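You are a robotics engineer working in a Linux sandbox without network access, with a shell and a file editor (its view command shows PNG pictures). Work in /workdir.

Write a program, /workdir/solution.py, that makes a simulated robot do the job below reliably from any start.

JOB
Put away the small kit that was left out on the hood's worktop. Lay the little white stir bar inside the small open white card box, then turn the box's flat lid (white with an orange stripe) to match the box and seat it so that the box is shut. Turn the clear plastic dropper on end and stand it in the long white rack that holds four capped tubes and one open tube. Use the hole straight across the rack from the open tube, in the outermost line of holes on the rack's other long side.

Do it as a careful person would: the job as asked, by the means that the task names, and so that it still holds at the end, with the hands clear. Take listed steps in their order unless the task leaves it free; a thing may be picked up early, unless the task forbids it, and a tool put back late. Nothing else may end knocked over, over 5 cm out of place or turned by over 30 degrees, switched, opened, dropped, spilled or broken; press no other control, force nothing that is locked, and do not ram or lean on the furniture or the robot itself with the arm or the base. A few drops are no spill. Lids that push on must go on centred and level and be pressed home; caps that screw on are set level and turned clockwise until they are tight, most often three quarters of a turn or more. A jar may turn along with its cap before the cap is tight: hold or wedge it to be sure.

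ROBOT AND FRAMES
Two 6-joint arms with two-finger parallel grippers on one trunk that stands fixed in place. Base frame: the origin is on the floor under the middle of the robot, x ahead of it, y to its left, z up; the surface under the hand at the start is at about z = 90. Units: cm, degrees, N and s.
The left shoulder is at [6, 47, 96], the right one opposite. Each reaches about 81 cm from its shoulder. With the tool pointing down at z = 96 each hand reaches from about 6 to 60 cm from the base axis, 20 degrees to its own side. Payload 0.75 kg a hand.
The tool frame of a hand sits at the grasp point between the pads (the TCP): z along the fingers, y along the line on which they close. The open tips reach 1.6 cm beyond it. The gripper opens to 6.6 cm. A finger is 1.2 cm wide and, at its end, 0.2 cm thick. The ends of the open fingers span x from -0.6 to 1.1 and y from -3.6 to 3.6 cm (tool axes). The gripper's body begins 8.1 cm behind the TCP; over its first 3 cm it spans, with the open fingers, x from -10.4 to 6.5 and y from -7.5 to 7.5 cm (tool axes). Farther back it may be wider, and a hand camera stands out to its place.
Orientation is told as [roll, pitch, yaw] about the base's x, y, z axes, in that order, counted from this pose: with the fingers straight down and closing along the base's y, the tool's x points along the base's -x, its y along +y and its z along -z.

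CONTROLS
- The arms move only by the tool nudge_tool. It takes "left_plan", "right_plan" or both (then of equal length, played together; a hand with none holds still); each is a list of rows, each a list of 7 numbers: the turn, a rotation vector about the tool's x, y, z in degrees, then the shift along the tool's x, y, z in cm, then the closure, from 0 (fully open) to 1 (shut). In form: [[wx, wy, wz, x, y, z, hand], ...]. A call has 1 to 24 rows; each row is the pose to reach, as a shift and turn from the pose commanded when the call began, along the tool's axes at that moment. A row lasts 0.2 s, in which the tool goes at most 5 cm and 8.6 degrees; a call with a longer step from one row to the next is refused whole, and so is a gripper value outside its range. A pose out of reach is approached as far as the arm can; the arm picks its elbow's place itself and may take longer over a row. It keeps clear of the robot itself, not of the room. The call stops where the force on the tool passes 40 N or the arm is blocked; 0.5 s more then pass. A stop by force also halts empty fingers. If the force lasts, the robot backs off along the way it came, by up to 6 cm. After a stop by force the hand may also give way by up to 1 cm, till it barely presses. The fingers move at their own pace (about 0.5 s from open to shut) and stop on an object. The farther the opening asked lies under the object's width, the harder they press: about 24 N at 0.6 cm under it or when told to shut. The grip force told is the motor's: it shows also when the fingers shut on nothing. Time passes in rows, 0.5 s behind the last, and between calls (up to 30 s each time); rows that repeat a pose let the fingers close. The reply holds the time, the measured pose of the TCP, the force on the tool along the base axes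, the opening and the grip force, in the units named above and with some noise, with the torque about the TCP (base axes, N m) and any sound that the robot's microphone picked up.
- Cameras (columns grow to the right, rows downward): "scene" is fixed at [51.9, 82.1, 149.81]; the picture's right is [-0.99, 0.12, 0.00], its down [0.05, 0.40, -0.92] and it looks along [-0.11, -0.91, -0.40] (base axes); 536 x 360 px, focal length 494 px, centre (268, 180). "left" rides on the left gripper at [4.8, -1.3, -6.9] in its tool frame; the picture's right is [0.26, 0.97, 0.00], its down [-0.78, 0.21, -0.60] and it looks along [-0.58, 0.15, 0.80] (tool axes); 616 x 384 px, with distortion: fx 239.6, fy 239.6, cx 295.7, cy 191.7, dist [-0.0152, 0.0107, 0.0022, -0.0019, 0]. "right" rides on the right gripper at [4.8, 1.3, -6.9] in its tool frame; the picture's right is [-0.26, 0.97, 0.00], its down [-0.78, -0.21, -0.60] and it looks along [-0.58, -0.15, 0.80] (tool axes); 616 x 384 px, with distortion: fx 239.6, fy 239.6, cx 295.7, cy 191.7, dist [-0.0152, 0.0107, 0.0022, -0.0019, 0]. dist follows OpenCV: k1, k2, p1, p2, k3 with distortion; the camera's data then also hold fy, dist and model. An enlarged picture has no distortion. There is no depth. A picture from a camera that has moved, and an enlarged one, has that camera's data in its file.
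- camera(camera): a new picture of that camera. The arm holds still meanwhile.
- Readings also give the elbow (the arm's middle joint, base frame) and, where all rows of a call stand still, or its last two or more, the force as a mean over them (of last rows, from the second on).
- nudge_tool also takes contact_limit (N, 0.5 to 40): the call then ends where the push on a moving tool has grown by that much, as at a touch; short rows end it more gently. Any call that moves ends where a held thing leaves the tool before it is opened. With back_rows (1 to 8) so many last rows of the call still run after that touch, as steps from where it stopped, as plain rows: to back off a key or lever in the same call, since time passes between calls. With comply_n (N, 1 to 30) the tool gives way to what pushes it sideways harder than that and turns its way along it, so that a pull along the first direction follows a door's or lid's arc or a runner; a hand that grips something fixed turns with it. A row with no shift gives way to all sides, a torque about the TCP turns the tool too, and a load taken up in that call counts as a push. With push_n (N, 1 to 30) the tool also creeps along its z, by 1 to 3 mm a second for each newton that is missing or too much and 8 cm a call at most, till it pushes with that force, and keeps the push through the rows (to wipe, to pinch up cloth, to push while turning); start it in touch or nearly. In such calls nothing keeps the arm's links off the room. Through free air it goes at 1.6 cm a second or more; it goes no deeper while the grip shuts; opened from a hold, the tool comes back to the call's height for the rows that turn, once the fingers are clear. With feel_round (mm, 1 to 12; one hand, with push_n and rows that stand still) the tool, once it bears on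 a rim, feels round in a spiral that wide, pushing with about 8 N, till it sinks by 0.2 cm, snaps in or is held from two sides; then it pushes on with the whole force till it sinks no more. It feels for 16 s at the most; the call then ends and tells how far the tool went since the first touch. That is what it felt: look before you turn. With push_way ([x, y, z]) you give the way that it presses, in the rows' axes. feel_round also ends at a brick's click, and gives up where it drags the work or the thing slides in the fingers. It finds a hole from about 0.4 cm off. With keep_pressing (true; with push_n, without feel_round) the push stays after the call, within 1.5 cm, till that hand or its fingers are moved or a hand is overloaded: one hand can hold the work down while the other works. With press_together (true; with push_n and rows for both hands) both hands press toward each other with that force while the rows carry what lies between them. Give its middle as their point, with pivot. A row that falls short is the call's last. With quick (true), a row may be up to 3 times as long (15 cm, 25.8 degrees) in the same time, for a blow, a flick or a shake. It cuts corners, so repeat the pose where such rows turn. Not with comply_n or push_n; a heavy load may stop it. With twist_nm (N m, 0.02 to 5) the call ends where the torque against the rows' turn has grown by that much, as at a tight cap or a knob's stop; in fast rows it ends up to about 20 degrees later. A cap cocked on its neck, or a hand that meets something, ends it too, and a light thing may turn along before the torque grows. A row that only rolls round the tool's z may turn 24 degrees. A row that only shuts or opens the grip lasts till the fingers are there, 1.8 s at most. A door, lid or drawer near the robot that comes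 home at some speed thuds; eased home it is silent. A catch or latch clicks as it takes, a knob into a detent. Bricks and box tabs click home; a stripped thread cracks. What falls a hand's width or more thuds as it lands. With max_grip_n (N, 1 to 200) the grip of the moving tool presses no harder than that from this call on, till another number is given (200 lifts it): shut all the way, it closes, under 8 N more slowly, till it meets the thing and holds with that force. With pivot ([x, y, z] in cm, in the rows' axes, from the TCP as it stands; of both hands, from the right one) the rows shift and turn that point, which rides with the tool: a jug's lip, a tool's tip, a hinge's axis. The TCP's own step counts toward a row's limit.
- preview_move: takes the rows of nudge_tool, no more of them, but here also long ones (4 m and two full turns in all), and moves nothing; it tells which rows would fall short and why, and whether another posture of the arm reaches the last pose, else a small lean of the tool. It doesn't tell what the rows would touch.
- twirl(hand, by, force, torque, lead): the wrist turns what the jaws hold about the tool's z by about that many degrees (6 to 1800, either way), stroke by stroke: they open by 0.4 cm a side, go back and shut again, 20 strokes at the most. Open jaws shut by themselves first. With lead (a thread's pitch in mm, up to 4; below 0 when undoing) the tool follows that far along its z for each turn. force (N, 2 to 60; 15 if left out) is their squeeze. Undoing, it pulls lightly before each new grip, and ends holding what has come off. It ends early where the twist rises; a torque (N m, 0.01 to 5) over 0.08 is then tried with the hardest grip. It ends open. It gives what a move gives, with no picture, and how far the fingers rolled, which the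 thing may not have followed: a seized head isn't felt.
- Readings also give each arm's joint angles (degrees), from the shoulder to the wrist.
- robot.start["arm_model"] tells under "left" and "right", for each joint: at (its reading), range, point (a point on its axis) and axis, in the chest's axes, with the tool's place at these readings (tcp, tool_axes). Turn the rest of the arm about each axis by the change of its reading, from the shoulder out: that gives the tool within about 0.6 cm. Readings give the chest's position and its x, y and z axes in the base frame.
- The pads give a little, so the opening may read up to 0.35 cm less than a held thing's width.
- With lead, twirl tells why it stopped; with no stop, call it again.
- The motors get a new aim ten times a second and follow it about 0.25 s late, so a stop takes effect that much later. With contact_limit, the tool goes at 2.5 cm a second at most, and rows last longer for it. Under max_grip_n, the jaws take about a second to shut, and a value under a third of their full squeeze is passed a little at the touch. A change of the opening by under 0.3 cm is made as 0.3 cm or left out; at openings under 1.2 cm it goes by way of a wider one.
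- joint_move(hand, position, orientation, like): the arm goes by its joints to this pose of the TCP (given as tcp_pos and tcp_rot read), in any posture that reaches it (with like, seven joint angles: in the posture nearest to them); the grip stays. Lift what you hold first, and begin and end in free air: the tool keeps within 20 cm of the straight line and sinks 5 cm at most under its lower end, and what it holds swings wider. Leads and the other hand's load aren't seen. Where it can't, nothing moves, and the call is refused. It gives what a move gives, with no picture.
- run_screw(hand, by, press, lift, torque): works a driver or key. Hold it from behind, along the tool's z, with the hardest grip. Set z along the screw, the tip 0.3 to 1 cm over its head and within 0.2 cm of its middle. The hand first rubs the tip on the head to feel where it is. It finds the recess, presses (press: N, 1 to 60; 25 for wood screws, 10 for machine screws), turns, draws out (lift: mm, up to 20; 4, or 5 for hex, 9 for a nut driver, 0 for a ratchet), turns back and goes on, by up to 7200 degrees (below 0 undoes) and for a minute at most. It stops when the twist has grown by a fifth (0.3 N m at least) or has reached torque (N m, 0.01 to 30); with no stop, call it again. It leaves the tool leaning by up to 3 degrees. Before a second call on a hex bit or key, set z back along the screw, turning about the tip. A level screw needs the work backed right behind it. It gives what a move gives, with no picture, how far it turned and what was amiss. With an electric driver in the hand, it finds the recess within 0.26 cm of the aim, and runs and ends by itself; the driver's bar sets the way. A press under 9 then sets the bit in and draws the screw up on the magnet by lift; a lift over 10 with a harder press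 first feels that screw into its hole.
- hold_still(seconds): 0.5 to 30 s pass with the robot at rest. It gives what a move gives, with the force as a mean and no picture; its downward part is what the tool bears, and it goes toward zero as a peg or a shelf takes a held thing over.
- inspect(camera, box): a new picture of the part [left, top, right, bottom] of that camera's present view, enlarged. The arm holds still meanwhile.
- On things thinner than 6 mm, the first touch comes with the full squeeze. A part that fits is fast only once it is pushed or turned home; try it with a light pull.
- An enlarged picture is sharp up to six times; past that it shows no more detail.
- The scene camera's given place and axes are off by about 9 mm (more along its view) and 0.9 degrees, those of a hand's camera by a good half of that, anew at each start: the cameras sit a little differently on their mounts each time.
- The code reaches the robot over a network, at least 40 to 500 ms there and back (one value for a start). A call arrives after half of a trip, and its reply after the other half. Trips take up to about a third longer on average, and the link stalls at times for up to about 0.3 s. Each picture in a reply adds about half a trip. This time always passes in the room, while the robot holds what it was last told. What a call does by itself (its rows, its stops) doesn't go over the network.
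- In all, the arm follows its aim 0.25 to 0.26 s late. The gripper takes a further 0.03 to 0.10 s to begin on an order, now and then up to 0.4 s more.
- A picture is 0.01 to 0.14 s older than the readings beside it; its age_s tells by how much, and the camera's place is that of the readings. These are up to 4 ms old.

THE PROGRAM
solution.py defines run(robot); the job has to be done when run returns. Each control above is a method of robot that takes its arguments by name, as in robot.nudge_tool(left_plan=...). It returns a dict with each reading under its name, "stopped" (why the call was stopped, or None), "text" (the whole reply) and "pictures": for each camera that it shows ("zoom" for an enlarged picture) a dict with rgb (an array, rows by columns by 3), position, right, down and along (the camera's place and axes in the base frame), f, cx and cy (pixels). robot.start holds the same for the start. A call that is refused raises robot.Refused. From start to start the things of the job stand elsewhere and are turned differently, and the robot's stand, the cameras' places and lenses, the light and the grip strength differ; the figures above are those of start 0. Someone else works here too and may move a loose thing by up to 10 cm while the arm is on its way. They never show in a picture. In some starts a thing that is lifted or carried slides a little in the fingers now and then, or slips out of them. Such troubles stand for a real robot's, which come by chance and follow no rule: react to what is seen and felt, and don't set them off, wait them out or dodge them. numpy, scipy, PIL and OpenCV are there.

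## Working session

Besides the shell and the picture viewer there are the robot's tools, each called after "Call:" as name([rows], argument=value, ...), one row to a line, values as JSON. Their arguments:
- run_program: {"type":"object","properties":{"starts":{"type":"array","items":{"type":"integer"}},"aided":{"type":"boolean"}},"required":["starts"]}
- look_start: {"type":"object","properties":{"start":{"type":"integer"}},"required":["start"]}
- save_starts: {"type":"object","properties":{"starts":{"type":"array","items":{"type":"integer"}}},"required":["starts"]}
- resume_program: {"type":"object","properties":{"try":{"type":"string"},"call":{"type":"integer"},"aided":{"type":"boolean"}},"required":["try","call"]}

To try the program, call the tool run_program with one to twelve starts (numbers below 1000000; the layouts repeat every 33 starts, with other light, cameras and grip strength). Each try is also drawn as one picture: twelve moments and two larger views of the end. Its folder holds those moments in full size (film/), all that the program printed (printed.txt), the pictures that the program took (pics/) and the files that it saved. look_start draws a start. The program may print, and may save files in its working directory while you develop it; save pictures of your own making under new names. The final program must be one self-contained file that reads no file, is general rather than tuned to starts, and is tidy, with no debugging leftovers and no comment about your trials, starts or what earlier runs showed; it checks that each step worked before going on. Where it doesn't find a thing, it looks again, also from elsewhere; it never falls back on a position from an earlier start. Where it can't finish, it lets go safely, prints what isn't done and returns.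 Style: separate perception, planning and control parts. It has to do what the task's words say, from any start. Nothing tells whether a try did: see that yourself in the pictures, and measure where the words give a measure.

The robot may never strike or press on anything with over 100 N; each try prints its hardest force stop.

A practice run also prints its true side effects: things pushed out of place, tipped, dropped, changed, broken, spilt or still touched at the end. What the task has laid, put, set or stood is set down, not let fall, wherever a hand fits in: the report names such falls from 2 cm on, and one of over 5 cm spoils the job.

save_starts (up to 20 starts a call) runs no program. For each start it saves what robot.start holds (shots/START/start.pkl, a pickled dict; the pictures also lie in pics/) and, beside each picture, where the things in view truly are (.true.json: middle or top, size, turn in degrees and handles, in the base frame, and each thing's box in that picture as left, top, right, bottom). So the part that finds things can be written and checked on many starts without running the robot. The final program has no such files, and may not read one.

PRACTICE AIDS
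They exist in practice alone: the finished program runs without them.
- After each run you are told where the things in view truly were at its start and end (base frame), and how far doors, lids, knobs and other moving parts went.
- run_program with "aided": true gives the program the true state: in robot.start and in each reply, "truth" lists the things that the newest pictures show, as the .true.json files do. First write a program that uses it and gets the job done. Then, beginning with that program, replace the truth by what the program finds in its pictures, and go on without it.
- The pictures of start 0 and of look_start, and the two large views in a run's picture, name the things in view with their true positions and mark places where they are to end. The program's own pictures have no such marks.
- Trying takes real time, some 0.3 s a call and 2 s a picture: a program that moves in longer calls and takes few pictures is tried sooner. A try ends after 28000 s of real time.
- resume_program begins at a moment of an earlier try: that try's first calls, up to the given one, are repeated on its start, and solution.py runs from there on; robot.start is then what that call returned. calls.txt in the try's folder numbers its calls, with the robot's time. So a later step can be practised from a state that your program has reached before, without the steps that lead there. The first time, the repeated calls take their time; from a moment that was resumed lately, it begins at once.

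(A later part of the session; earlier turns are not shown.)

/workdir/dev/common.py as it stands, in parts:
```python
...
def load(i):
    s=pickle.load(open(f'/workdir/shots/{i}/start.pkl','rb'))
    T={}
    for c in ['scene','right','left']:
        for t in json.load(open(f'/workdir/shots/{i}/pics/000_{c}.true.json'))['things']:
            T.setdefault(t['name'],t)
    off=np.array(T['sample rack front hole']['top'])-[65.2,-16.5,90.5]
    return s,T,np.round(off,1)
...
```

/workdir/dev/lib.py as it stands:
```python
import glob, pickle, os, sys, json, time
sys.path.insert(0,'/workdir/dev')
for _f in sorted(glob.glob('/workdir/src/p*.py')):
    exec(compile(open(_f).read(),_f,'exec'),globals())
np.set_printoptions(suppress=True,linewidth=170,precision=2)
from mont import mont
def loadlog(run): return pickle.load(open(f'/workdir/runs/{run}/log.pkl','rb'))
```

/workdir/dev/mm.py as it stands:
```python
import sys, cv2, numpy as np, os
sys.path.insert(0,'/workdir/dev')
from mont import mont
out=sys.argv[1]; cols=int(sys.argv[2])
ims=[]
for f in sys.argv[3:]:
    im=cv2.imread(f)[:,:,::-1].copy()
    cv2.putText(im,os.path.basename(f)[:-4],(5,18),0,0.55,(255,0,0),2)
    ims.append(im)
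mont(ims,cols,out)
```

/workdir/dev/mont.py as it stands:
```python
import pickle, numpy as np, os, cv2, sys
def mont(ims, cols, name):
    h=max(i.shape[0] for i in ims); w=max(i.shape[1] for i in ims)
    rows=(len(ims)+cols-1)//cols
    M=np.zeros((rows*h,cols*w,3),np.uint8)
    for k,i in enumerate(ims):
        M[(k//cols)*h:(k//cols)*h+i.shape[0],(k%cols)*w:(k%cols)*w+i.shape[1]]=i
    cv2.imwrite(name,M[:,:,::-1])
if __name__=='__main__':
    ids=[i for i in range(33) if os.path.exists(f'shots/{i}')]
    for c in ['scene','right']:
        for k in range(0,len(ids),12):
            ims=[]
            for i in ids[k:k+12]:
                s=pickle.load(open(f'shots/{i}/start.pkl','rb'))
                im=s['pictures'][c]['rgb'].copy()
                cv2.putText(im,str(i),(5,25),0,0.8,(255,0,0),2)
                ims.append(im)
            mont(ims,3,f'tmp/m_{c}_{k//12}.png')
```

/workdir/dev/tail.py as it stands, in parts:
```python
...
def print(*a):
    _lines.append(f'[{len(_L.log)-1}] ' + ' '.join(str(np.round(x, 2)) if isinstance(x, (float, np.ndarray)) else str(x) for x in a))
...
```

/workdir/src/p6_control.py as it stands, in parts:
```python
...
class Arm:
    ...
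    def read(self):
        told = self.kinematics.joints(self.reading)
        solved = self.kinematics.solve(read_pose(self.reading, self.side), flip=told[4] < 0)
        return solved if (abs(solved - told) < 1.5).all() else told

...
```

View /workdir/runs/007_start1/film.png

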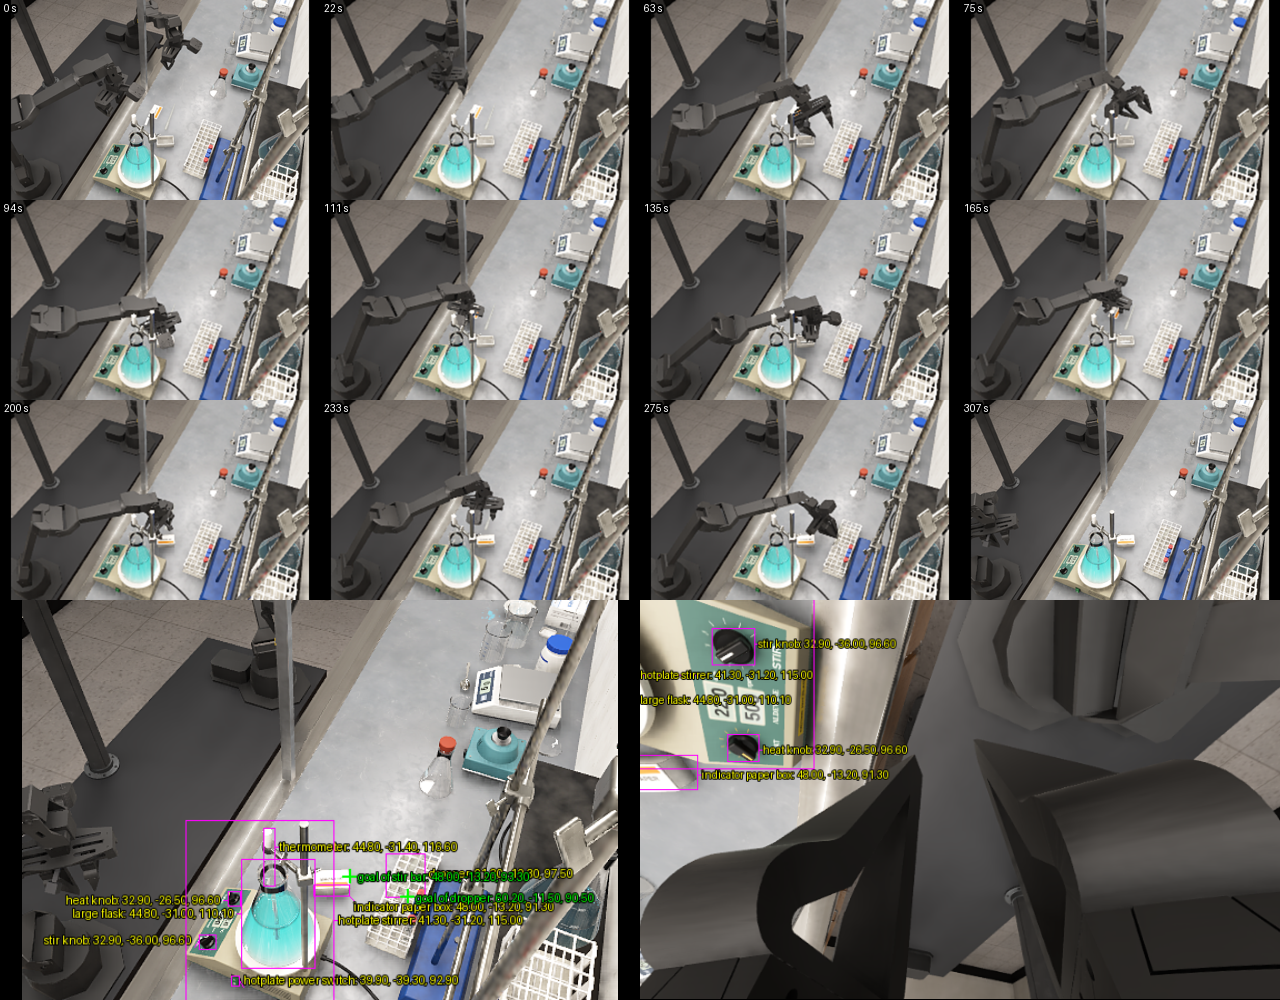

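```bash
cd /workdir/runs/007_start1/pics && python ../../../dev/mm.py ../../../tmp/a.png 3 052_right.png 063_right.png 070_right.png 082_right.png 104_right.png 106_right.png 120_right.png 134_zoom.png 137_zoom.png; python ../../../dev/mm.py ../../../tmp/b.png 3 154_right.png 163_right.png 167_right.png 170_right.png 190_right.png 191_zoom.png 194_right.png 195_zoom.png 136_right.png; cd /workdir/dev; python - <<'E'
from lib import *
L=loadlog('007_start1')
for i,(n,k,r) in enumerate(L):
    if i in (46,47,48,60,61,62,63,66,81,82,83,104,105,106,107,111,114,134,135,136,156,157,158,159,162,166):
        print(i,n,r.get('right_width'),r.get('right_grip_force'),r.get('right_force'),[ (t['name'][:8],t.get('centre'),t.get('yaw')) for t in r.get('truth',[]) if t['name'] in ('stir bar','box lid','dropper','indicator paper box')] if n!='nudge_tool' else '', [l for l in r['text'].split('\n') if 'ound' in l or 'click' in l])
print(L[105][2]['text']); print([t for t in L[166][2]['truth'] if t['name'] in('dropper','sample rack front hole')])
E
```

```text
46 nudge_tool 2.14 1.2 [-0.8, -0.9, 9.7]  []
47 nudge_tool 0.9 7.6 [1.7, 3.9, 13.6]  []
48 nudge_tool 0.9 7.6 [-1.2, -0.9, -9.1]  []
60 nudge_tool 0.9 7.7 [27.3, 21.2, 2.9]  []
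61 nudge_tool 0.9 7.9 [13.7, 11.7, -2.3]  []
62 nudge_tool 1.4 0.1 [21.1, 16.7, 1.1]  []
63 nudge_tool 1.4 0.1 [-25.6, -19.6, -8.0]  []
66 inspect None None None [('stir bar', [48.0, -13.2, 90.9], 26.0), ('indicato', [47.9, -13.3, 91.3], -154.0), ('dropper', [45.1, 0.0, 90.7], 95.0)] []
81 nudge_tool 5.4 1.2 [10.2, 12.8, 15.6]  []
82 nudge_tool 4.16 8.1 [-3.9, -6.1, 7.0]  []
83 nudge_tool 4.16 8.3 [-0.9, -1.6, -9.6]  []
104 nudge_tool 4.16 8.0 [9.1, 7.5, 12.4]  []
105 nudge_tool 4.16 7.8 [7.3, 6.8, 13.4]  []
106 nudge_tool 5.44 0.0 [1.2, -0.1, 5.1]  []
107 nudge_tool 5.44 0.0 [-1.8, 0.6, -8.5]  []
111 inspect None None None [('stir bar', [48.2, -13.2, 90.9], 26.0), ('indicato', [48.0, -13.2, 91.3], -154.0), ('dropper', [45.1, 0.0, 90.7], 95.0), ('box lid', [48.0, -13.2, 92.9], -154.0)] []
114 inspect None None None [('stir bar', [48.2, -13.2, 90.9], 26.0), ('indicato', [48.0, -13.2, 91.3], -154.0), ('dropper', [45.1, 0.0, 90.7], 95.0), ('box lid', [48.0, -13.2, 92.9], -154.0)] []
134 nudge_tool 1.78 1.4 [7.0, 4.1, 11.6]  []
135 nudge_tool 0.68 7.5 [-4.9, -6.4, 5.3]  []
136 nudge_tool 0.68 7.8 [-0.4, -2.2, -8.0]  []
156 nudge_tool 0.68 7.3 [4.6, 5.9, 8.6]  []
157 nudge_tool 0.68 7.5 [2.4, 3.5, 8.8]  []
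158 nudge_tool 2.38 0.0 [-2.0, -1.8, 3.0]  []
159 nudge_tool 2.38 0.0 [17.1, 18.4, -1.9]  []
162 inspect None None None [('stir bar', [48.2, -13.2, 90.9], 26.0), ('indicato', [48.0, -13.2, 91.3], -154.0), ('dropper', [61.3, -10.3, 97.5], -138.0), ('box lid', [48.0, -13.2, 92.9], -154.0)] []
166 inspect None None None [('stir bar', [48.2, -13.2, 90.9], 26.0), ('indicato', [48.0, -13.2, 91.3], -154.0), ('dropper', [61.3, -10.3, 97.5], -138.0), ('box lid', [48.0, -13.2, 92.9], -154.0)] []
t: 190.2
left_tcp_pos: [13.33, 39.45, 111.64]
left_tcp_rot: [-0.9, -0.5, -0.1]
left_force: [0.9, 0.5, -0.1]
left_wrist_torque: [0.0, 0.01, -0.03]
left_width: 6.6
left_grip_force: 0.0
left_joint angles: [45.5, -46.8, 0.0, 115.8, 0.3, 110.1, 45.4]
left_elbow: [-6.51, 59.69, 120.88]
right_tcp_pos: [47.78, -12.9, 94.67]
right_tcp_rot: [2.8, -14.6, 24.8]
right_force: [7.3, 6.8, 13.4]
right_wrist_torque: [-0.36, 0.35, -0.08]
right_width: 4.16
right_grip_force: 7.8
right_joint angles: [39.6, 28.1, 0.0, 72.8, -1.0, 64.4, 14.7]
right_elbow: [20.9, -34.59, 119.72]
right joints allow a turn about the tool's z of: [160.0, -190.0]
chest position: [-0.0, 0.01, 96.0]
chest axes: [[1.0, 0.0, 0.0002], [0.0, 1.0, 0.0], [-0.0002, 0.0, 1.0]]
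[{'name': 'dropper', 'centre': [61.3, -10.3, 97.5], 'size': [15.5, 1.3, 1.4], 'yaw': -138.0, 'tilt': 66, 'foot_top_z': [90.3, 104.8]}, {'name': 'sample rack front hole', 'top': [60.2, -11.5, 90.5], 'size': [1.7, 1.7], 'yaw': -92.0}]
```

View /workdir/tmp/a.png

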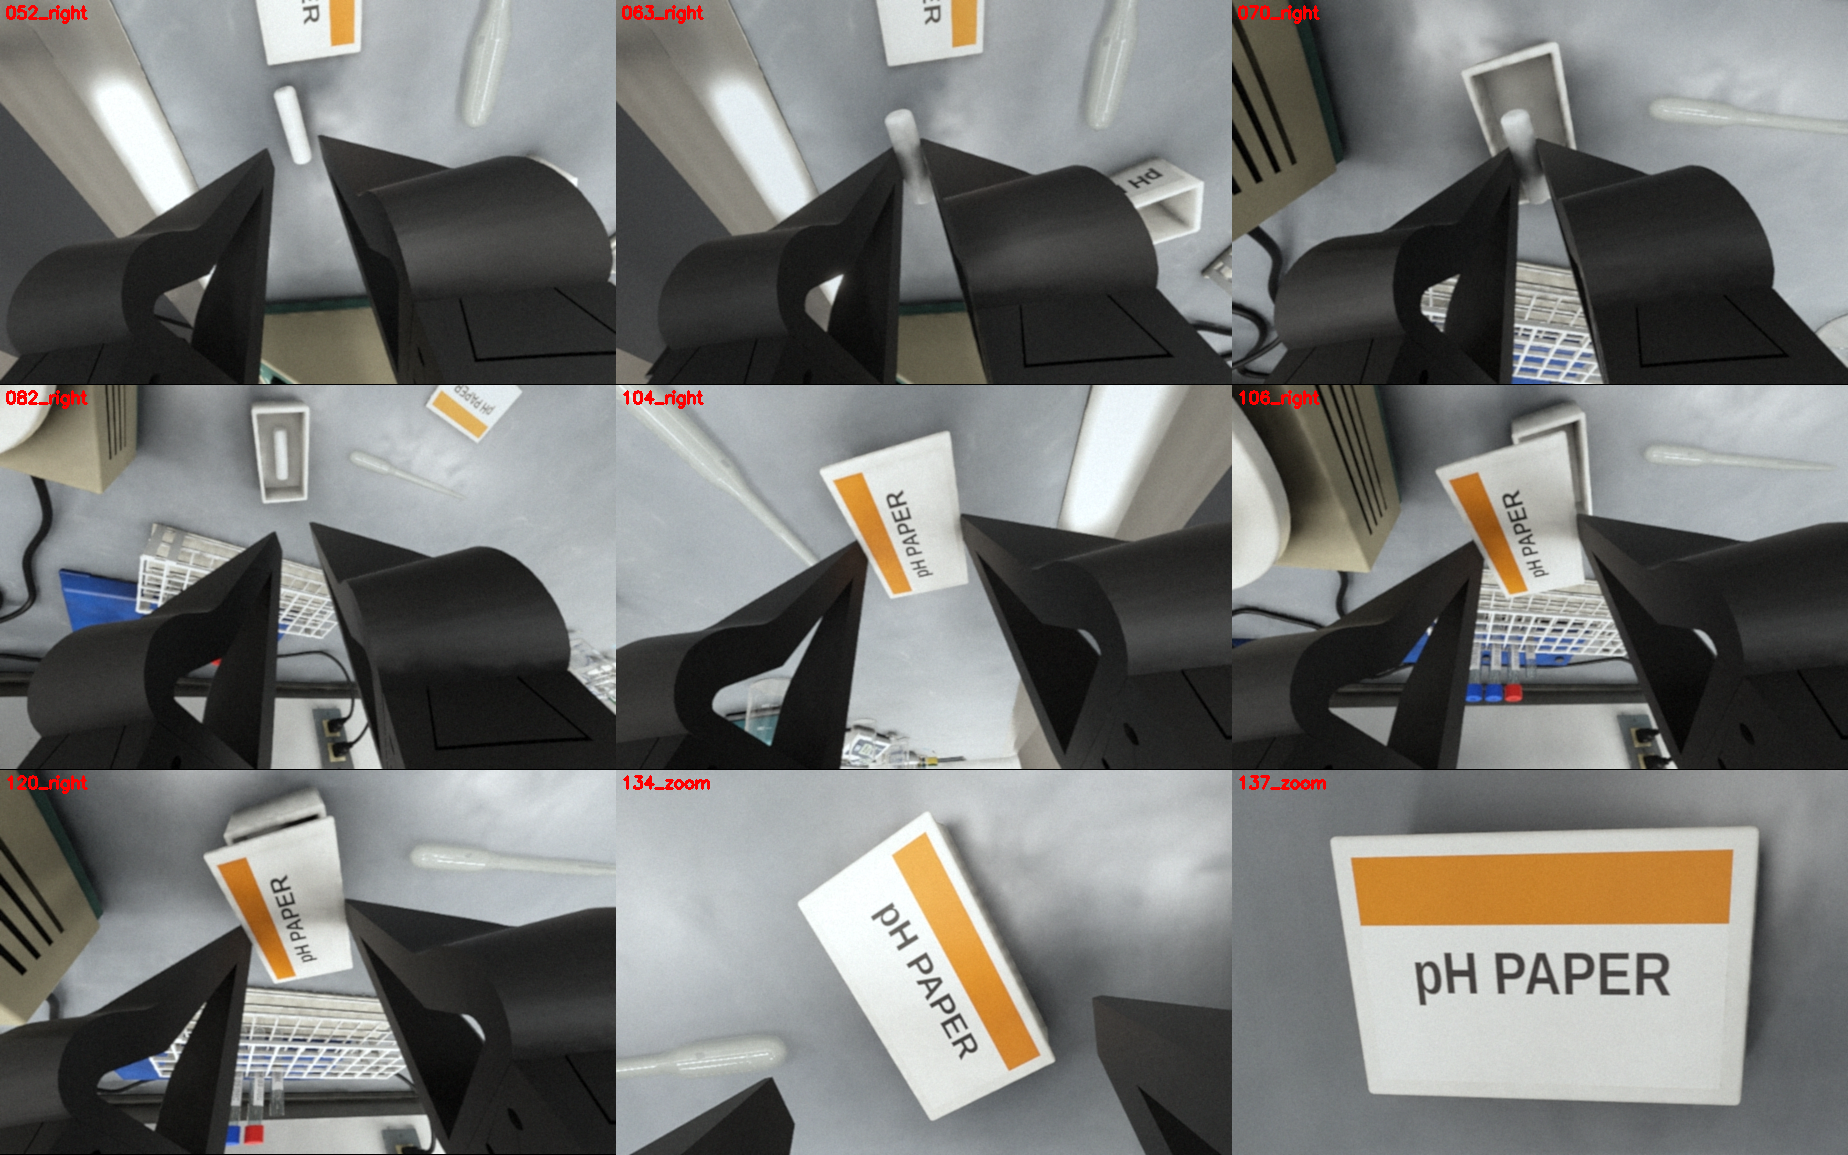

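View /workdir/tmp/b.png

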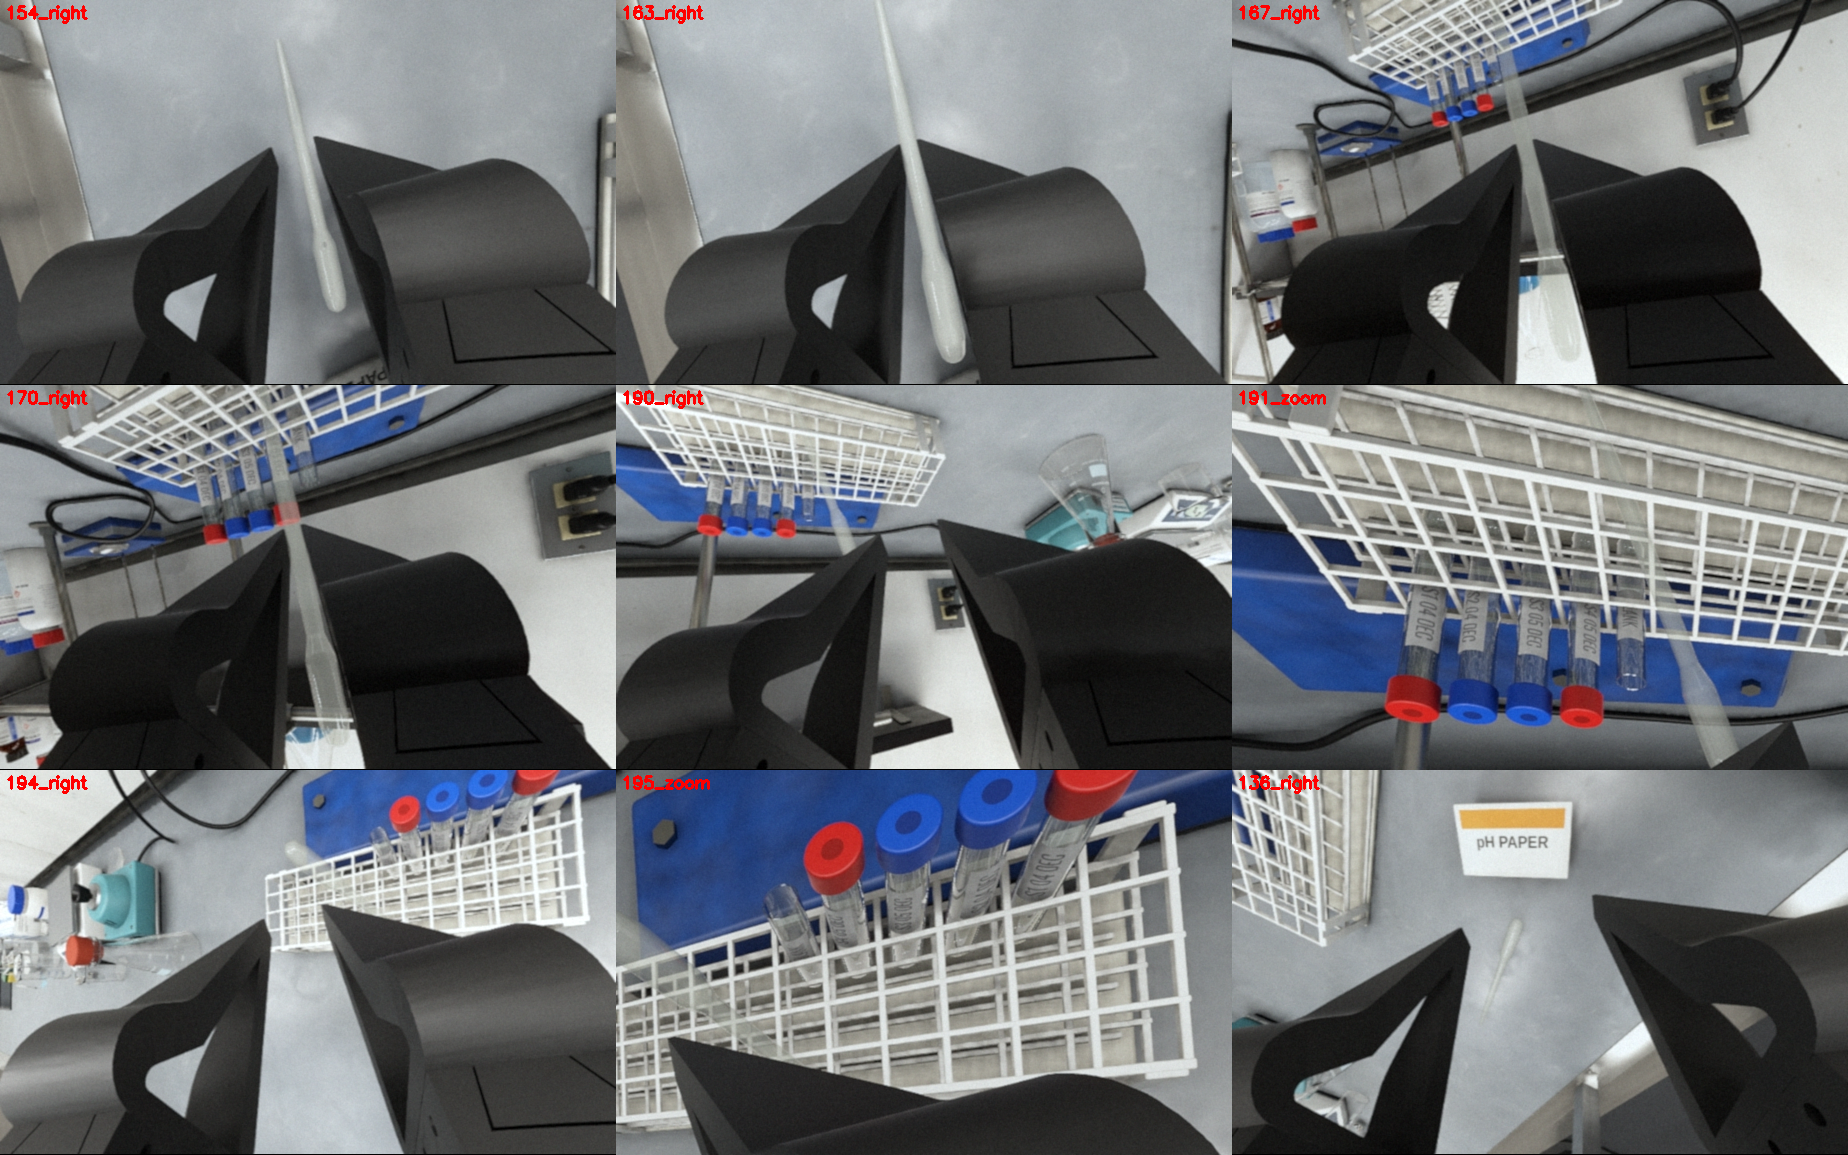

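```bash
cd /workdir; sed -n '126,134p' runs/007_start1/calls.txt | cut -c1-200; ls runs/007_start1/film; cp solution.py tmp/sol_v1.py; cat > solution.py <<'E'
def run(robot):
    def go(rows, **k):
        r = robot.nudge_tool(right_plan=rows, **k)
        print(r['right_tcp_pos'], r['right_force'], r['right_width'], r['stopped'], [l for l in r['text'].split('\n') if not l.startswith(('left','right','chest','t:'))])
    def see():
        r = robot.inspect(camera='scene', box=[200,170,330,257])
        print([t for t in r['truth'] if t['name'] in ('box lid','indicator paper box')])
    print(robot.start['right_tcp_pos'], robot.start['right_width'])
    go([[0,0,0,0,0,0,0.9]]*5)
    see()
    go([[0,0,0,-0.9*i/4,0,0,0.9] for i in range(1,5)])
    go([[0,0,0,0,0,i*0.5,0.9] for i in range(1,7)])
    for k in range(5):
        go([[0,0,0,0.13,0,0.5,0.9]]*3)
    see()
    go([[0,0,0,0,0,-i,0.9] for i in range(1,7)])
    see()
E
```

```text
126 235.9 s camera
127 239.2 s nudge_tool
128 240.3 s nudge_tool
129 240.6 s camera
130 242.4 s nudge_tool
131 243.8 s nudge_tool
132 245.0 s nudge_tool
133 246.2 s nudge_tool
134 247.3 s nudge_tool
00_0s.png
01_22s.png
02_63s.png
03_75s.png
04_94s.png
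05_111s.png
06_135s.png
07_165s.png
08_200s.png
09_233s.png
10_275s.png
11_307s.png
```

Call:
resume_program(try="007_start1", call=107, aided=true)

```text
start 1: the program ran to its end; ended at 213 s after 12 calls; force stops 0; side effects: none; picture: runs/008_start1/film.png
truly, at the start (base frame, cm): stir bar middle [36.7, -6.6, 90.5], turned -83.0 degrees; indicator paper box middle [47.9, -13.3, 91.3], turned -154.0 degrees; dropper middle [45.1, 0.0, 90.7], turned 95.0 degrees; sample rack front hole top [60.2, -11.5, 90.5], turned -92.0 degrees; heat knob middle [32.9, -26.5, 96.6], turned to 0.0 degrees (shut 0.0, open 270.0); large flask middle [44.8, -31.0, 110.1], turned -104.0 degrees; thermometer middle [44.8, -31.4, 116.6], turned -135.0 degrees; stir knob middle [32.9, -36.0, 96.6], turned to 90.0 degrees (shut 0.0, open 270.0); box lid middle [38.0, 0.0, 90.1], turned -90.0 degrees; rubber stopper middle [61.0, 22.0, 103.7], turned -60.0 degrees; hotplate stirrer middle [41.3, -31.2, 115.0], turned -90.0 degrees; small flask middle [61.0, 22.0, 96.8], turned -60.0 degrees; hotplate power switch middle [39.9, -39.3, 92.9], turned to 11.0 degrees (shut -11.0, open 11.0); mixer switch middle [65.1, 32.6, 92.9], turned to -11.0 degrees (shut -11.0, open 11.0); tube cap middle [65.7, -19.3, 99.9], turned -115.0 degrees; sample rack middle [63.1, -10.7, 92.6], turned -92.0 degrees
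truly, at the end (base frame, cm): indicator paper box middle [47.3, -13.8, 91.3], turned -154.0 degrees; dropper middle [45.1, 0.0, 90.7], turned 95.0 degrees; sample rack front hole top [60.2, -11.5, 90.5], turned -92.0 degrees; box lid middle [47.3, -13.8, 92.9], turned -154.0 degrees; sample rack middle [63.1, -10.7, 92.6], turned -92.0 degrees; tube cap middle [65.9, -13.6, 99.9], turned -120.0 degrees; sample tube middle [65.9, -13.6, 95.3], turned -120.0 degrees; tube cap middle [65.8, -15.5, 99.9], turned -105.0 degrees; sample tube middle [65.8, -15.5, 95.3], turned -105.0 degrees; blank tube middle [65.9, -11.7, 94.5], turned -90.0 degrees; tube cap middle [65.8, -17.4, 99.9], turned -70.0 degrees; sample tube middle [65.8, -17.4, 95.3], turned -70.0 degrees; tube cap middle [65.7, -19.3, 99.9], turned -115.0 degrees; sample tube middle [65.7, -19.3, 95.3], turned -115.0 degrees; hotplate stirrer middle [41.3, -31.2, 115.0], turned -90.0 degrees; heat knob middle [32.9, -26.5, 96.6], turned to 0.0 degrees (shut 0.0, open 270.0)
truly, parts that move: heat knob turns from 0 (shut) to 270 (open) degrees: 0 at the start, 0 to 0 on the way, 0 at the end; stir knob turns from 0 (shut) to 270 (open) degrees: 90 at the start, 90 to 90 on the way, 90 at the end; hotplate power switch turns from -11 (shut) to 11 (open) degrees: 11 at the start, 11 to 11 on the way, 11 at the end; mixer switch turns from -11 (shut) to 11 (open) degrees: -11 at the start, -11 to -11 on the way, -11 at the end
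[47.55, -13.03, 97.52] 5.44
[47.56, -13.01, 97.96] [-2.3, -2.1, -7.6] 0.68 None []
[{'name': 'indicator paper box', 'centre': [48.0, -13.2, 91.3], 'size': [7.0, 4.0, 2.7], 'yaw': -154.0, 'tilt': 0, 'foot_top_z': [90.0, 92.7]}, {'name': 'box lid', 'centre': [48.0, -13.2, 92.9], 'size': [7.2, 4.2, 0.3], 'yaw': -154.0, 'tilt': 0, 'foot_top_z': [92.7, 93.0]}]
[48.15, -12.58, 99.92] [-18.0, -14.0, -6.7] 0.68 None []
[48.98, -11.93, 97.62] [2.2, 2.6, 6.0] 0.68 None []
[48.97, -11.97, 97.07] [3.4, 2.2, 6.1] 0.68 None []
[49.02, -11.92, 96.57] [2.9, 2.3, 6.5] 0.68 None []
[49.03, -11.93, 96.09] [3.5, 3.5, 6.1] 0.68 None []
[49.02, -11.95, 95.59] [3.0, 3.2, 6.5] 0.68 None []
[49.11, -11.87, 95.13] [3.8, 2.5, 7.8] 0.68 None []
[{'name': 'indicator paper box', 'centre': [48.1, -13.2, 91.3], 'size': [7.0, 4.0, 2.7], 'yaw': -154.0, 'tilt': 0, 'foot_top_z': [90.0, 92.7]}, {'name': 'box lid', 'centre': [48.1, -13.2, 92.9], 'size': [7.2, 4.2, 0.3], 'yaw': -154.0, 'tilt': 0, 'foot_top_z': [92.7, 93.0]}]
[47.71, -13.02, 98.0] [-0.3, -1.3, -7.7] 0.68 None []
[{'name': 'indicator paper box', 'centre': [47.3, -13.8, 91.3], 'size': [7.0, 4.0, 2.7], 'yaw': -154.0, 'tilt': 0, 'foot_top_z': [90.0, 92.7]}, {'name': 'box lid', 'centre': [47.3, -13.8, 92.9], 'size': [7.2, 4.2, 0.3], 'yaw': -154.0, 'tilt': 0, 'foot_top_z': [92.7, 93.0]}]
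```

```bash
cd /workdir; python - <<'E'
s=open('solution.py').read()
s=s.replace("range(5):","range(9):").replace("""    go([[0,0,0,0,0,-i,0.9] for i in range(1,7)])
    see()
""","""    go([[0,0,0,-0.5*i,0,-i,0.9] for i in range(1,7)])
    see()
""")
open('solution.py','w').write(s)
E
```

```text
(no output)
```

Call:
resume_program(try="007_start1", call=107, aided=true)

```text
start 1: the program ran to its end; ended at 218 s after 16 calls; force stops 0; side effects: none; picture: runs/009_start1/film.png
truly, at the start (base frame, cm): stir bar middle [36.7, -6.6, 90.5], turned -83.0 degrees; indicator paper box middle [47.9, -13.3, 91.3], turned -154.0 degrees; dropper middle [45.1, 0.0, 90.7], turned 95.0 degrees; sample rack front hole top [60.2, -11.5, 90.5], turned -92.0 degrees; heat knob middle [32.9, -26.5, 96.6], turned to 0.0 degrees (shut 0.0, open 270.0); large flask middle [44.8, -31.0, 110.1], turned -104.0 degrees; thermometer middle [44.8, -31.4, 116.6], turned -135.0 degrees; stir knob middle [32.9, -36.0, 96.6], turned to 90.0 degrees (shut 0.0, open 270.0); box lid middle [38.0, 0.0, 90.1], turned -90.0 degrees; rubber stopper middle [61.0, 22.0, 103.7], turned -60.0 degrees; hotplate stirrer middle [41.3, -31.2, 115.0], turned -90.0 degrees; small flask middle [61.0, 22.0, 96.8], turned -60.0 degrees; hotplate power switch middle [39.9, -39.3, 92.9], turned to 11.0 degrees (shut -11.0, open 11.0); mixer switch middle [65.1, 32.6, 92.9], turned to -11.0 degrees (shut -11.0, open 11.0); tube cap middle [65.7, -19.3, 99.9], turned -115.0 degrees; sample rack middle [63.1, -10.7, 92.6], turned -92.0 degrees
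truly, at the end (base frame, cm): indicator paper box middle [48.3, -13.1, 91.3], turned -154.0 degrees; dropper middle [45.1, 0.0, 90.7], turned 95.0 degrees; sample rack front hole top [60.2, -11.5, 90.5], turned -92.0 degrees; box lid middle [48.3, -13.1, 92.9], turned -154.0 degrees; sample rack middle [63.1, -10.7, 92.6], turned -92.0 degrees; tube cap middle [65.9, -13.6, 99.9], turned -120.0 degrees; tube cap middle [65.8, -15.5, 99.9], turned -105.0 degrees; sample tube middle [65.8, -15.5, 95.3], turned -105.0 degrees; tube cap middle [65.8, -17.4, 99.9], turned -70.0 degrees; sample tube middle [65.8, -17.4, 95.3], turned -70.0 degrees; tube cap middle [65.7, -19.3, 99.9], turned -115.0 degrees; sample tube middle [65.7, -19.3, 95.3], turned -115.0 degrees; hotplate stirrer middle [41.3, -31.2, 115.0], turned -90.0 degrees; large flask middle [44.8, -31.0, 110.1], turned -104.0 degrees; heat knob middle [32.9, -26.5, 96.6], turned to 0.0 degrees (shut 0.0, open 270.0); thermometer middle [44.8, -31.4, 116.6], turned -135.0 degrees
truly, parts that move: heat knob turns from 0 (shut) to 270 (open) degrees: 0 at the start, 0 to 0 on the way, 0 at the end; stir knob turns from 0 (shut) to 270 (open) degrees: 90 at the start, 90 to 90 on the way, 90 at the end; hotplate power switch turns from -11 (shut) to 11 (open) degrees: 11 at the start, 11 to 11 on the way, 11 at the end; mixer switch turns from -11 (shut) to 11 (open) degrees: -11 at the start, -11 to -11 on the way, -11 at the end
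[47.55, -13.03, 97.52] 5.44
[47.56, -13.01, 97.96] [-2.3, -2.1, -7.6] 0.68 None []
[{'name': 'indicator paper box', 'centre': [48.0, -13.2, 91.3], 'size': [7.0, 4.0, 2.7], 'yaw': -154.0, 'tilt': 0, 'foot_top_z': [90.0, 92.7]}, {'name': 'box lid', 'centre': [48.0, -13.2, 92.9], 'size': [7.2, 4.2, 0.3], 'yaw': -154.0, 'tilt': 0, 'foot_top_z': [92.7, 93.0]}]
[48.15, -12.58, 99.91] [-17.9, -14.0, -6.7] 0.68 None []
[48.99, -11.92, 97.62] [2.2, 2.7, 6.1] 0.68 None []
[48.98, -11.96, 97.08] [3.4, 2.2, 6.1] 0.68 None []
[49.05, -11.91, 96.57] [2.0, 2.6, 7.8] 0.68 None []
[49.05, -11.91, 96.07] [3.1, 2.6, 5.8] 0.68 None []
[49.03, -11.93, 95.62] [2.9, 2.8, 7.4] 0.68 None []
[49.11, -11.88, 95.1] [2.8, 2.7, 7.7] 0.68 None []
[49.26, -11.78, 95.05] [8.7, 6.9, 15.5] 0.68 None []
[49.37, -11.7, 95.03] [9.7, 8.2, 18.6] 0.68 None []
[49.45, -11.63, 95.03] [11.1, 7.4, 20.4] 0.68 None []
[49.54, -11.57, 95.05] [8.0, 5.8, 23.2] 0.68 None []
[{'name': 'indicator paper box', 'centre': [48.5, -12.9, 91.3], 'size': [7.0, 4.0, 2.7], 'yaw': -154.0, 'tilt': 0, 'foot_top_z': [89.9, 92.7]}, {'name': 'box lid', 'centre': [48.5, -12.9, 92.8], 'size': [7.2, 4.2, 0.3], 'yaw': -154.0, 'tilt': 0, 'foot_top_z': [92.6, 93.0]}]
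[50.1, -11.63, 99.01] [-19.9, -14.4, -6.6] 0.68 None []
[{'name': 'indicator paper box', 'centre': [48.3, -13.1, 91.3], 'size': [7.0, 4.0, 2.7], 'yaw': -154.0, 'tilt': 0, 'foot_top_z': [90.0, 92.7]}, {'name': 'box lid', 'centre': [48.3, -13.1, 92.9], 'size': [7.2, 4.2, 0.3], 'yaw': -154.0, 'tilt': 0, 'foot_top_z': [92.7, 93.0]}]
```

```bash
cd /workdir; python - <<'E'
import cv2
a=cv2.imread('runs/007_start1/film.png')[840:960,300:640]; b=cv2.imread('runs/007_start16/film.png')[600:1000,0:640]
cv2.imwrite('tmp/a.png',cv2.vconcat([cv2.resize(a,(1280,452),interpolation=cv2.INTER_CUBIC),cv2.resize(b[150:400],(1280,500),interpolation=cv2.INTER_CUBIC)]))
E
python -c "
import json;d=json.load(open('/workdir/shots/0/pics/000_scene.true.json'));print([k for k in d]);print([ (k,v) for k,v in d.items() if k!='things']); print([t for t in d['things'] if t['name'] in ('box lid','stir bar','indicator paper box')])"
```

```text
['time_s', 'things']
[('time_s', 0.0)]
[{'name': 'stir bar', 'centre': [40.9, -21.4, 90.5], 'size': [3.8, 1.0, 1.0], 'yaw': -82.0, 'tilt': 0, 'foot_top_z': [90.0, 91.0], 'box': [264, 222, 271, 233]}, {'name': 'indicator paper box', 'centre': [48.1, -19.7, 91.3], 'size': [7.0, 4.0, 2.7], 'yaw': -141.0, 'tilt': 0, 'foot_top_z': [90.0, 92.7], 'box': [221, 217, 254, 243]}, {'name': 'box lid', 'centre': [43.0, -5.0, 90.1], 'size': [7.2, 4.2, 0.3], 'yaw': -90.0, 'tilt': 0, 'foot_top_z': [90.0, 90.3], 'box': [255, 258, 276, 273]}]
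```

View /workdir/tmp/a.png

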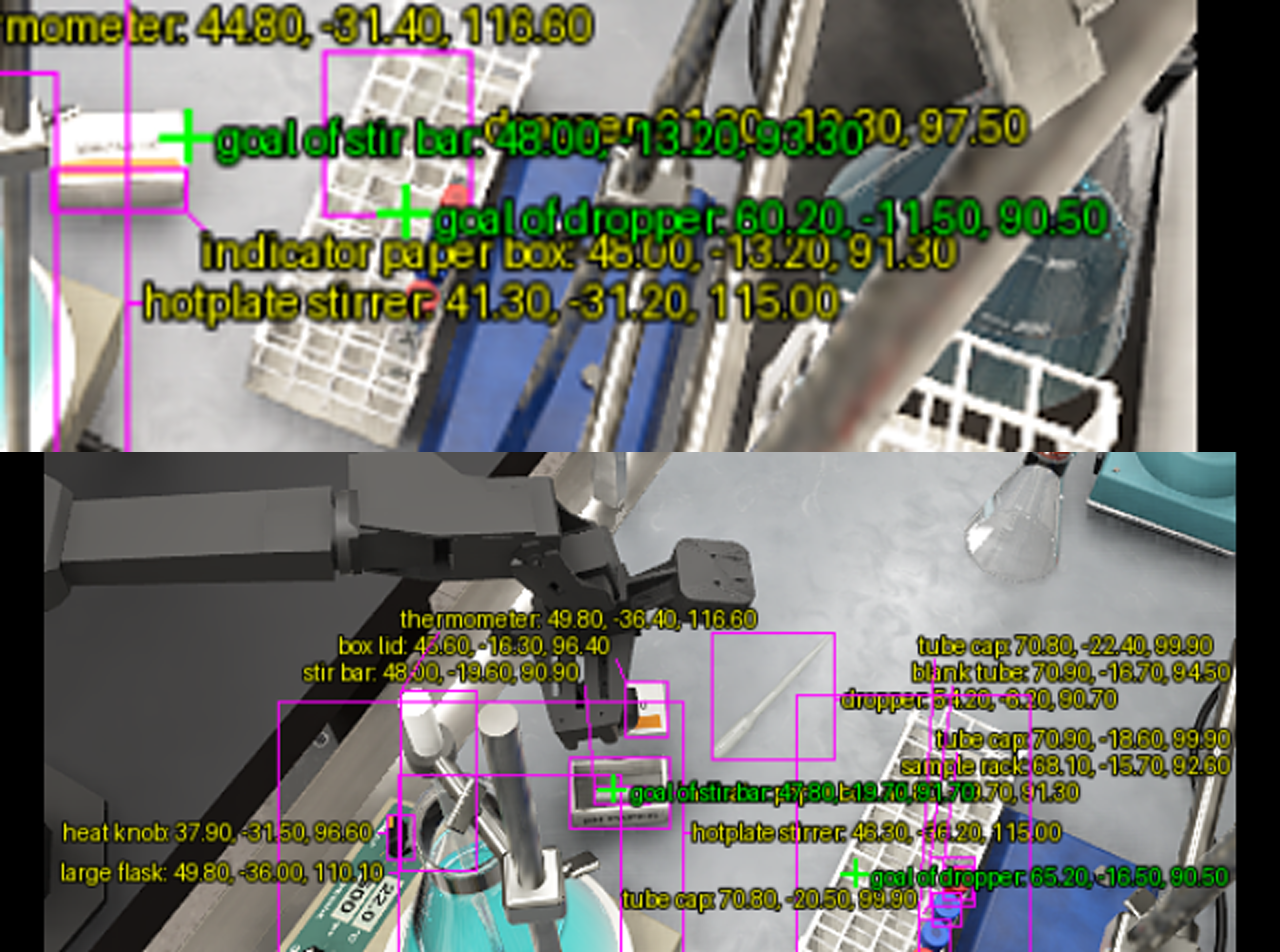

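```bash
cd /workdir; cat > solution.py <<'E'
def run(robot):
    def go(rows, **k):
        r = robot.nudge_tool(right_plan=rows, **k)
        print(r['right_tcp_pos'], r['right_force'], r['right_width'], r['stopped'], [l for l in r['text'].split('\n') if not l.startswith(('left','right','chest','t:'))])
    def see():
        r = robot.camera(camera='right')
        print([(t['centre'],t['yaw'],t['tilt']) for t in r['truth'] if t['name'] in ('box lid','indicator paper box')])
    def mv(x,z,g,n=5): go([[0,0,0,x*i/n,0,z*i/n,g] for i in range(1,n+1)]+[[0,0,0,x,0,z,g]])
    see()
    mv(-1.0,-4,1); see()
    mv(1.0,4,1); see()
    mv(0,0,0.15); mv(-1.2,-4.6,0.15); mv(0,0,0.9); mv(1.2,4.6,0.9); mv(0.5,2,0.9); see()
    mv(-1.7,-6.6,0.9); mv(0,0,0.15); see(); mv(1.2,4.6,0.15); mv(0,0,1,8); see(); mv(-1,-4,1); see()
E
```

```text
(no output)
```

Call:
resume_program(try="007_start1", call=105, aided=true)

```text
start 1: the program ran to its end; ended at 223 s after 19 calls; force stops 0; side effects: ph box was pushed out of place; ph box/cap is still touched; picture: runs/010_start1/film.png
truly, at the start (base frame, cm): stir bar middle [36.7, -6.6, 90.5], turned -83.0 degrees; indicator paper box middle [47.9, -13.3, 91.3], turned -154.0 degrees; dropper middle [45.1, 0.0, 90.7], turned 95.0 degrees; sample rack front hole top [60.2, -11.5, 90.5], turned -92.0 degrees; heat knob middle [32.9, -26.5, 96.6], turned to 0.0 degrees (shut 0.0, open 270.0); large flask middle [44.8, -31.0, 110.1], turned -104.0 degrees; thermometer middle [44.8, -31.4, 116.6], turned -135.0 degrees; stir knob middle [32.9, -36.0, 96.6], turned to 90.0 degrees (shut 0.0, open 270.0); box lid middle [38.0, 0.0, 90.1], turned -90.0 degrees; rubber stopper middle [61.0, 22.0, 103.7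], turned -60.0 degrees; hotplate stirrer middle [41.3, -31.2, 115.0], turned -90.0 degrees; small flask middle [61.0, 22.0, 96.8], turned -60.0 degrees; hotplate power switch middle [39.9, -39.3, 92.9], turned to 11.0 degrees (shut -11.0, open 11.0); mixer switch middle [65.1, 32.6, 92.9], turned to -11.0 degrees (shut -11.0, open 11.0); tube cap middle [65.7, -19.3, 99.9], turned -115.0 degrees; sample rack middle [63.1, -10.7, 92.6], turned -92.0 degrees
truly, at the end (base frame, cm): indicator paper box middle [47.7, -13.5, 93.7], turned -155.0 degrees; dropper middle [45.1, 0.0, 90.7], turned 95.0 degrees; sample rack front hole top [60.2, -11.5, 90.5], turned -92.0 degrees; box lid middle [47.8, -13.5, 95.2], turned -154.0 degrees; sample rack middle [63.1, -10.7, 92.6], turned -92.0 degrees; sample tube middle [65.9, -13.6, 95.3], turned -120.0 degrees; sample tube middle [65.8, -15.5, 95.3], turned -105.0 degrees; blank tube middle [65.9, -11.7, 94.5], turned -90.0 degrees; sample tube middle [65.8, -17.4, 95.3], turned -70.0 degrees; tube cap middle [65.9, -13.6, 99.9], turned -120.0 degrees; hotplate stirrer middle [41.3, -31.2, 115.0], turned -90.0 degrees; tube cap middle [65.8, -15.5, 99.9], turned -105.0 degrees; tube cap middle [65.8, -17.4, 99.9], turned -70.0 degrees; sample tube middle [65.7, -19.3, 95.3], turned -115.0 degrees; tube cap middle [65.7, -19.3, 99.9], turned -115.0 degrees; heat knob middle [32.9, -26.5, 96.6], turned to 0.0 degrees (shut 0.0, open 270.0)
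truly, parts that move: heat knob turns from 0 (shut) to 270 (open) degrees: 0 at the start, 0 to 0 on the way, 0 at the end; stir knob turns from 0 (shut) to 270 (open) degrees: 90 at the start, 90 to 90 on the way, 90 at the end; hotplate power switch turns from -11 (shut) to 11 (open) degrees: 11 at the start, 11 to 11 on the way, 11 at the end; mixer switch turns from -11 (shut) to 11 (open) degrees: -11 at the start, -11 to -11 on the way, -11 at the end
[([48.0, -13.2, 91.3], -154.0, 0), ([48.0, -13.2, 92.8], -154.0, 0)]
[47.39, -13.15, 96.71] [-10.1, -6.5, -8.0] 4.16 None []
[([47.6, -13.6, 93.4], -154.0, 2), ([47.6, -13.6, 94.9], -154.0, 2)]
[47.68, -12.93, 94.63] [1.0, 1.1, 9.4] 4.16 None []
[([47.9, -13.3, 91.3], -154.0, 0), ([47.9, -13.3, 92.8], -154.0, 0)]
[47.67, -12.95, 94.24] [0.9, 1.2, 5.6] 5.64 None []
[47.5, -13.12, 97.18] [-8.8, -5.5, -7.6] 5.64 None []
[47.63, -13.18, 97.34] [6.4, 5.2, 1.3] 0.62 None []
[47.8, -13.06, 95.0] [8.9, 6.8, 17.8] 0.62 None []
[48.06, -12.86, 94.96] [5.6, 2.8, 30.2] 0.62 None []
[([48.3, -12.9, 91.3], -154.0, 0), ([48.3, -12.9, 92.8], -154.0, 0)]
[47.57, -13.21, 97.74] [-12.0, -8.9, -7.1] 0.62 None []
[47.61, -13.18, 97.97] [-10.5, -9.5, -5.4] 5.6 None []
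[([47.9, -13.2, 91.3], -154.0, 0), ([47.9, -13.2, 92.9], -154.0, 0)]
[47.64, -13.05, 94.24] [3.7, 2.7, 6.7] 5.6 None []
[47.7, -12.9, 94.03] [7.8, 5.4, 8.7] 4.16 None []
[([48.0, -13.2, 91.3], -154.0, 0), ([48.0, -13.2, 92.8], -154.0, 0)]
[47.42, -13.16, 96.41] [-7.4, -5.6, -8.2] 4.16 None []
[([47.7, -13.5, 93.7], -155.0, 2), ([47.8, -13.5, 95.2], -154.0, 2)]
```

```bash
cd /workdir; cat > solution.py <<'E'
def run(robot):
    def go(rows, **k):
        r = robot.nudge_tool(right_plan=rows, **k)
        return r['right_force'][2], r['right_tcp_pos'][2]
    def see(tag):
        r = robot.camera(camera='right')
        T = {t['name']: t for t in r['truth']}
        print(tag, [(T[n]['centre'],T[n]['yaw'],T[n]['tilt']) for n in ('box lid','indicator paper box') if n in T])
        return T.get('indicator paper box', {'centre': [0, 0, 99]})['centre'][2]
    def mv(x,y,z,g=1,n=4): return go([[0,0,0,x*i/n,y*i/n,z*i/n,g] for i in range(1,n+1)]+[[0,0,0,x,y,z,g]])
    mv(0,1.5,0); mv(0,-0.6,0)
    for k in range(8):
        f = mv(1.0,0,4.0); see(('down',f))
        mv(-1.0,0,-4.0)
        if see('up') > 91.6: break
        mv(0,-0.13,0)
E
```

```text
(no output)
```

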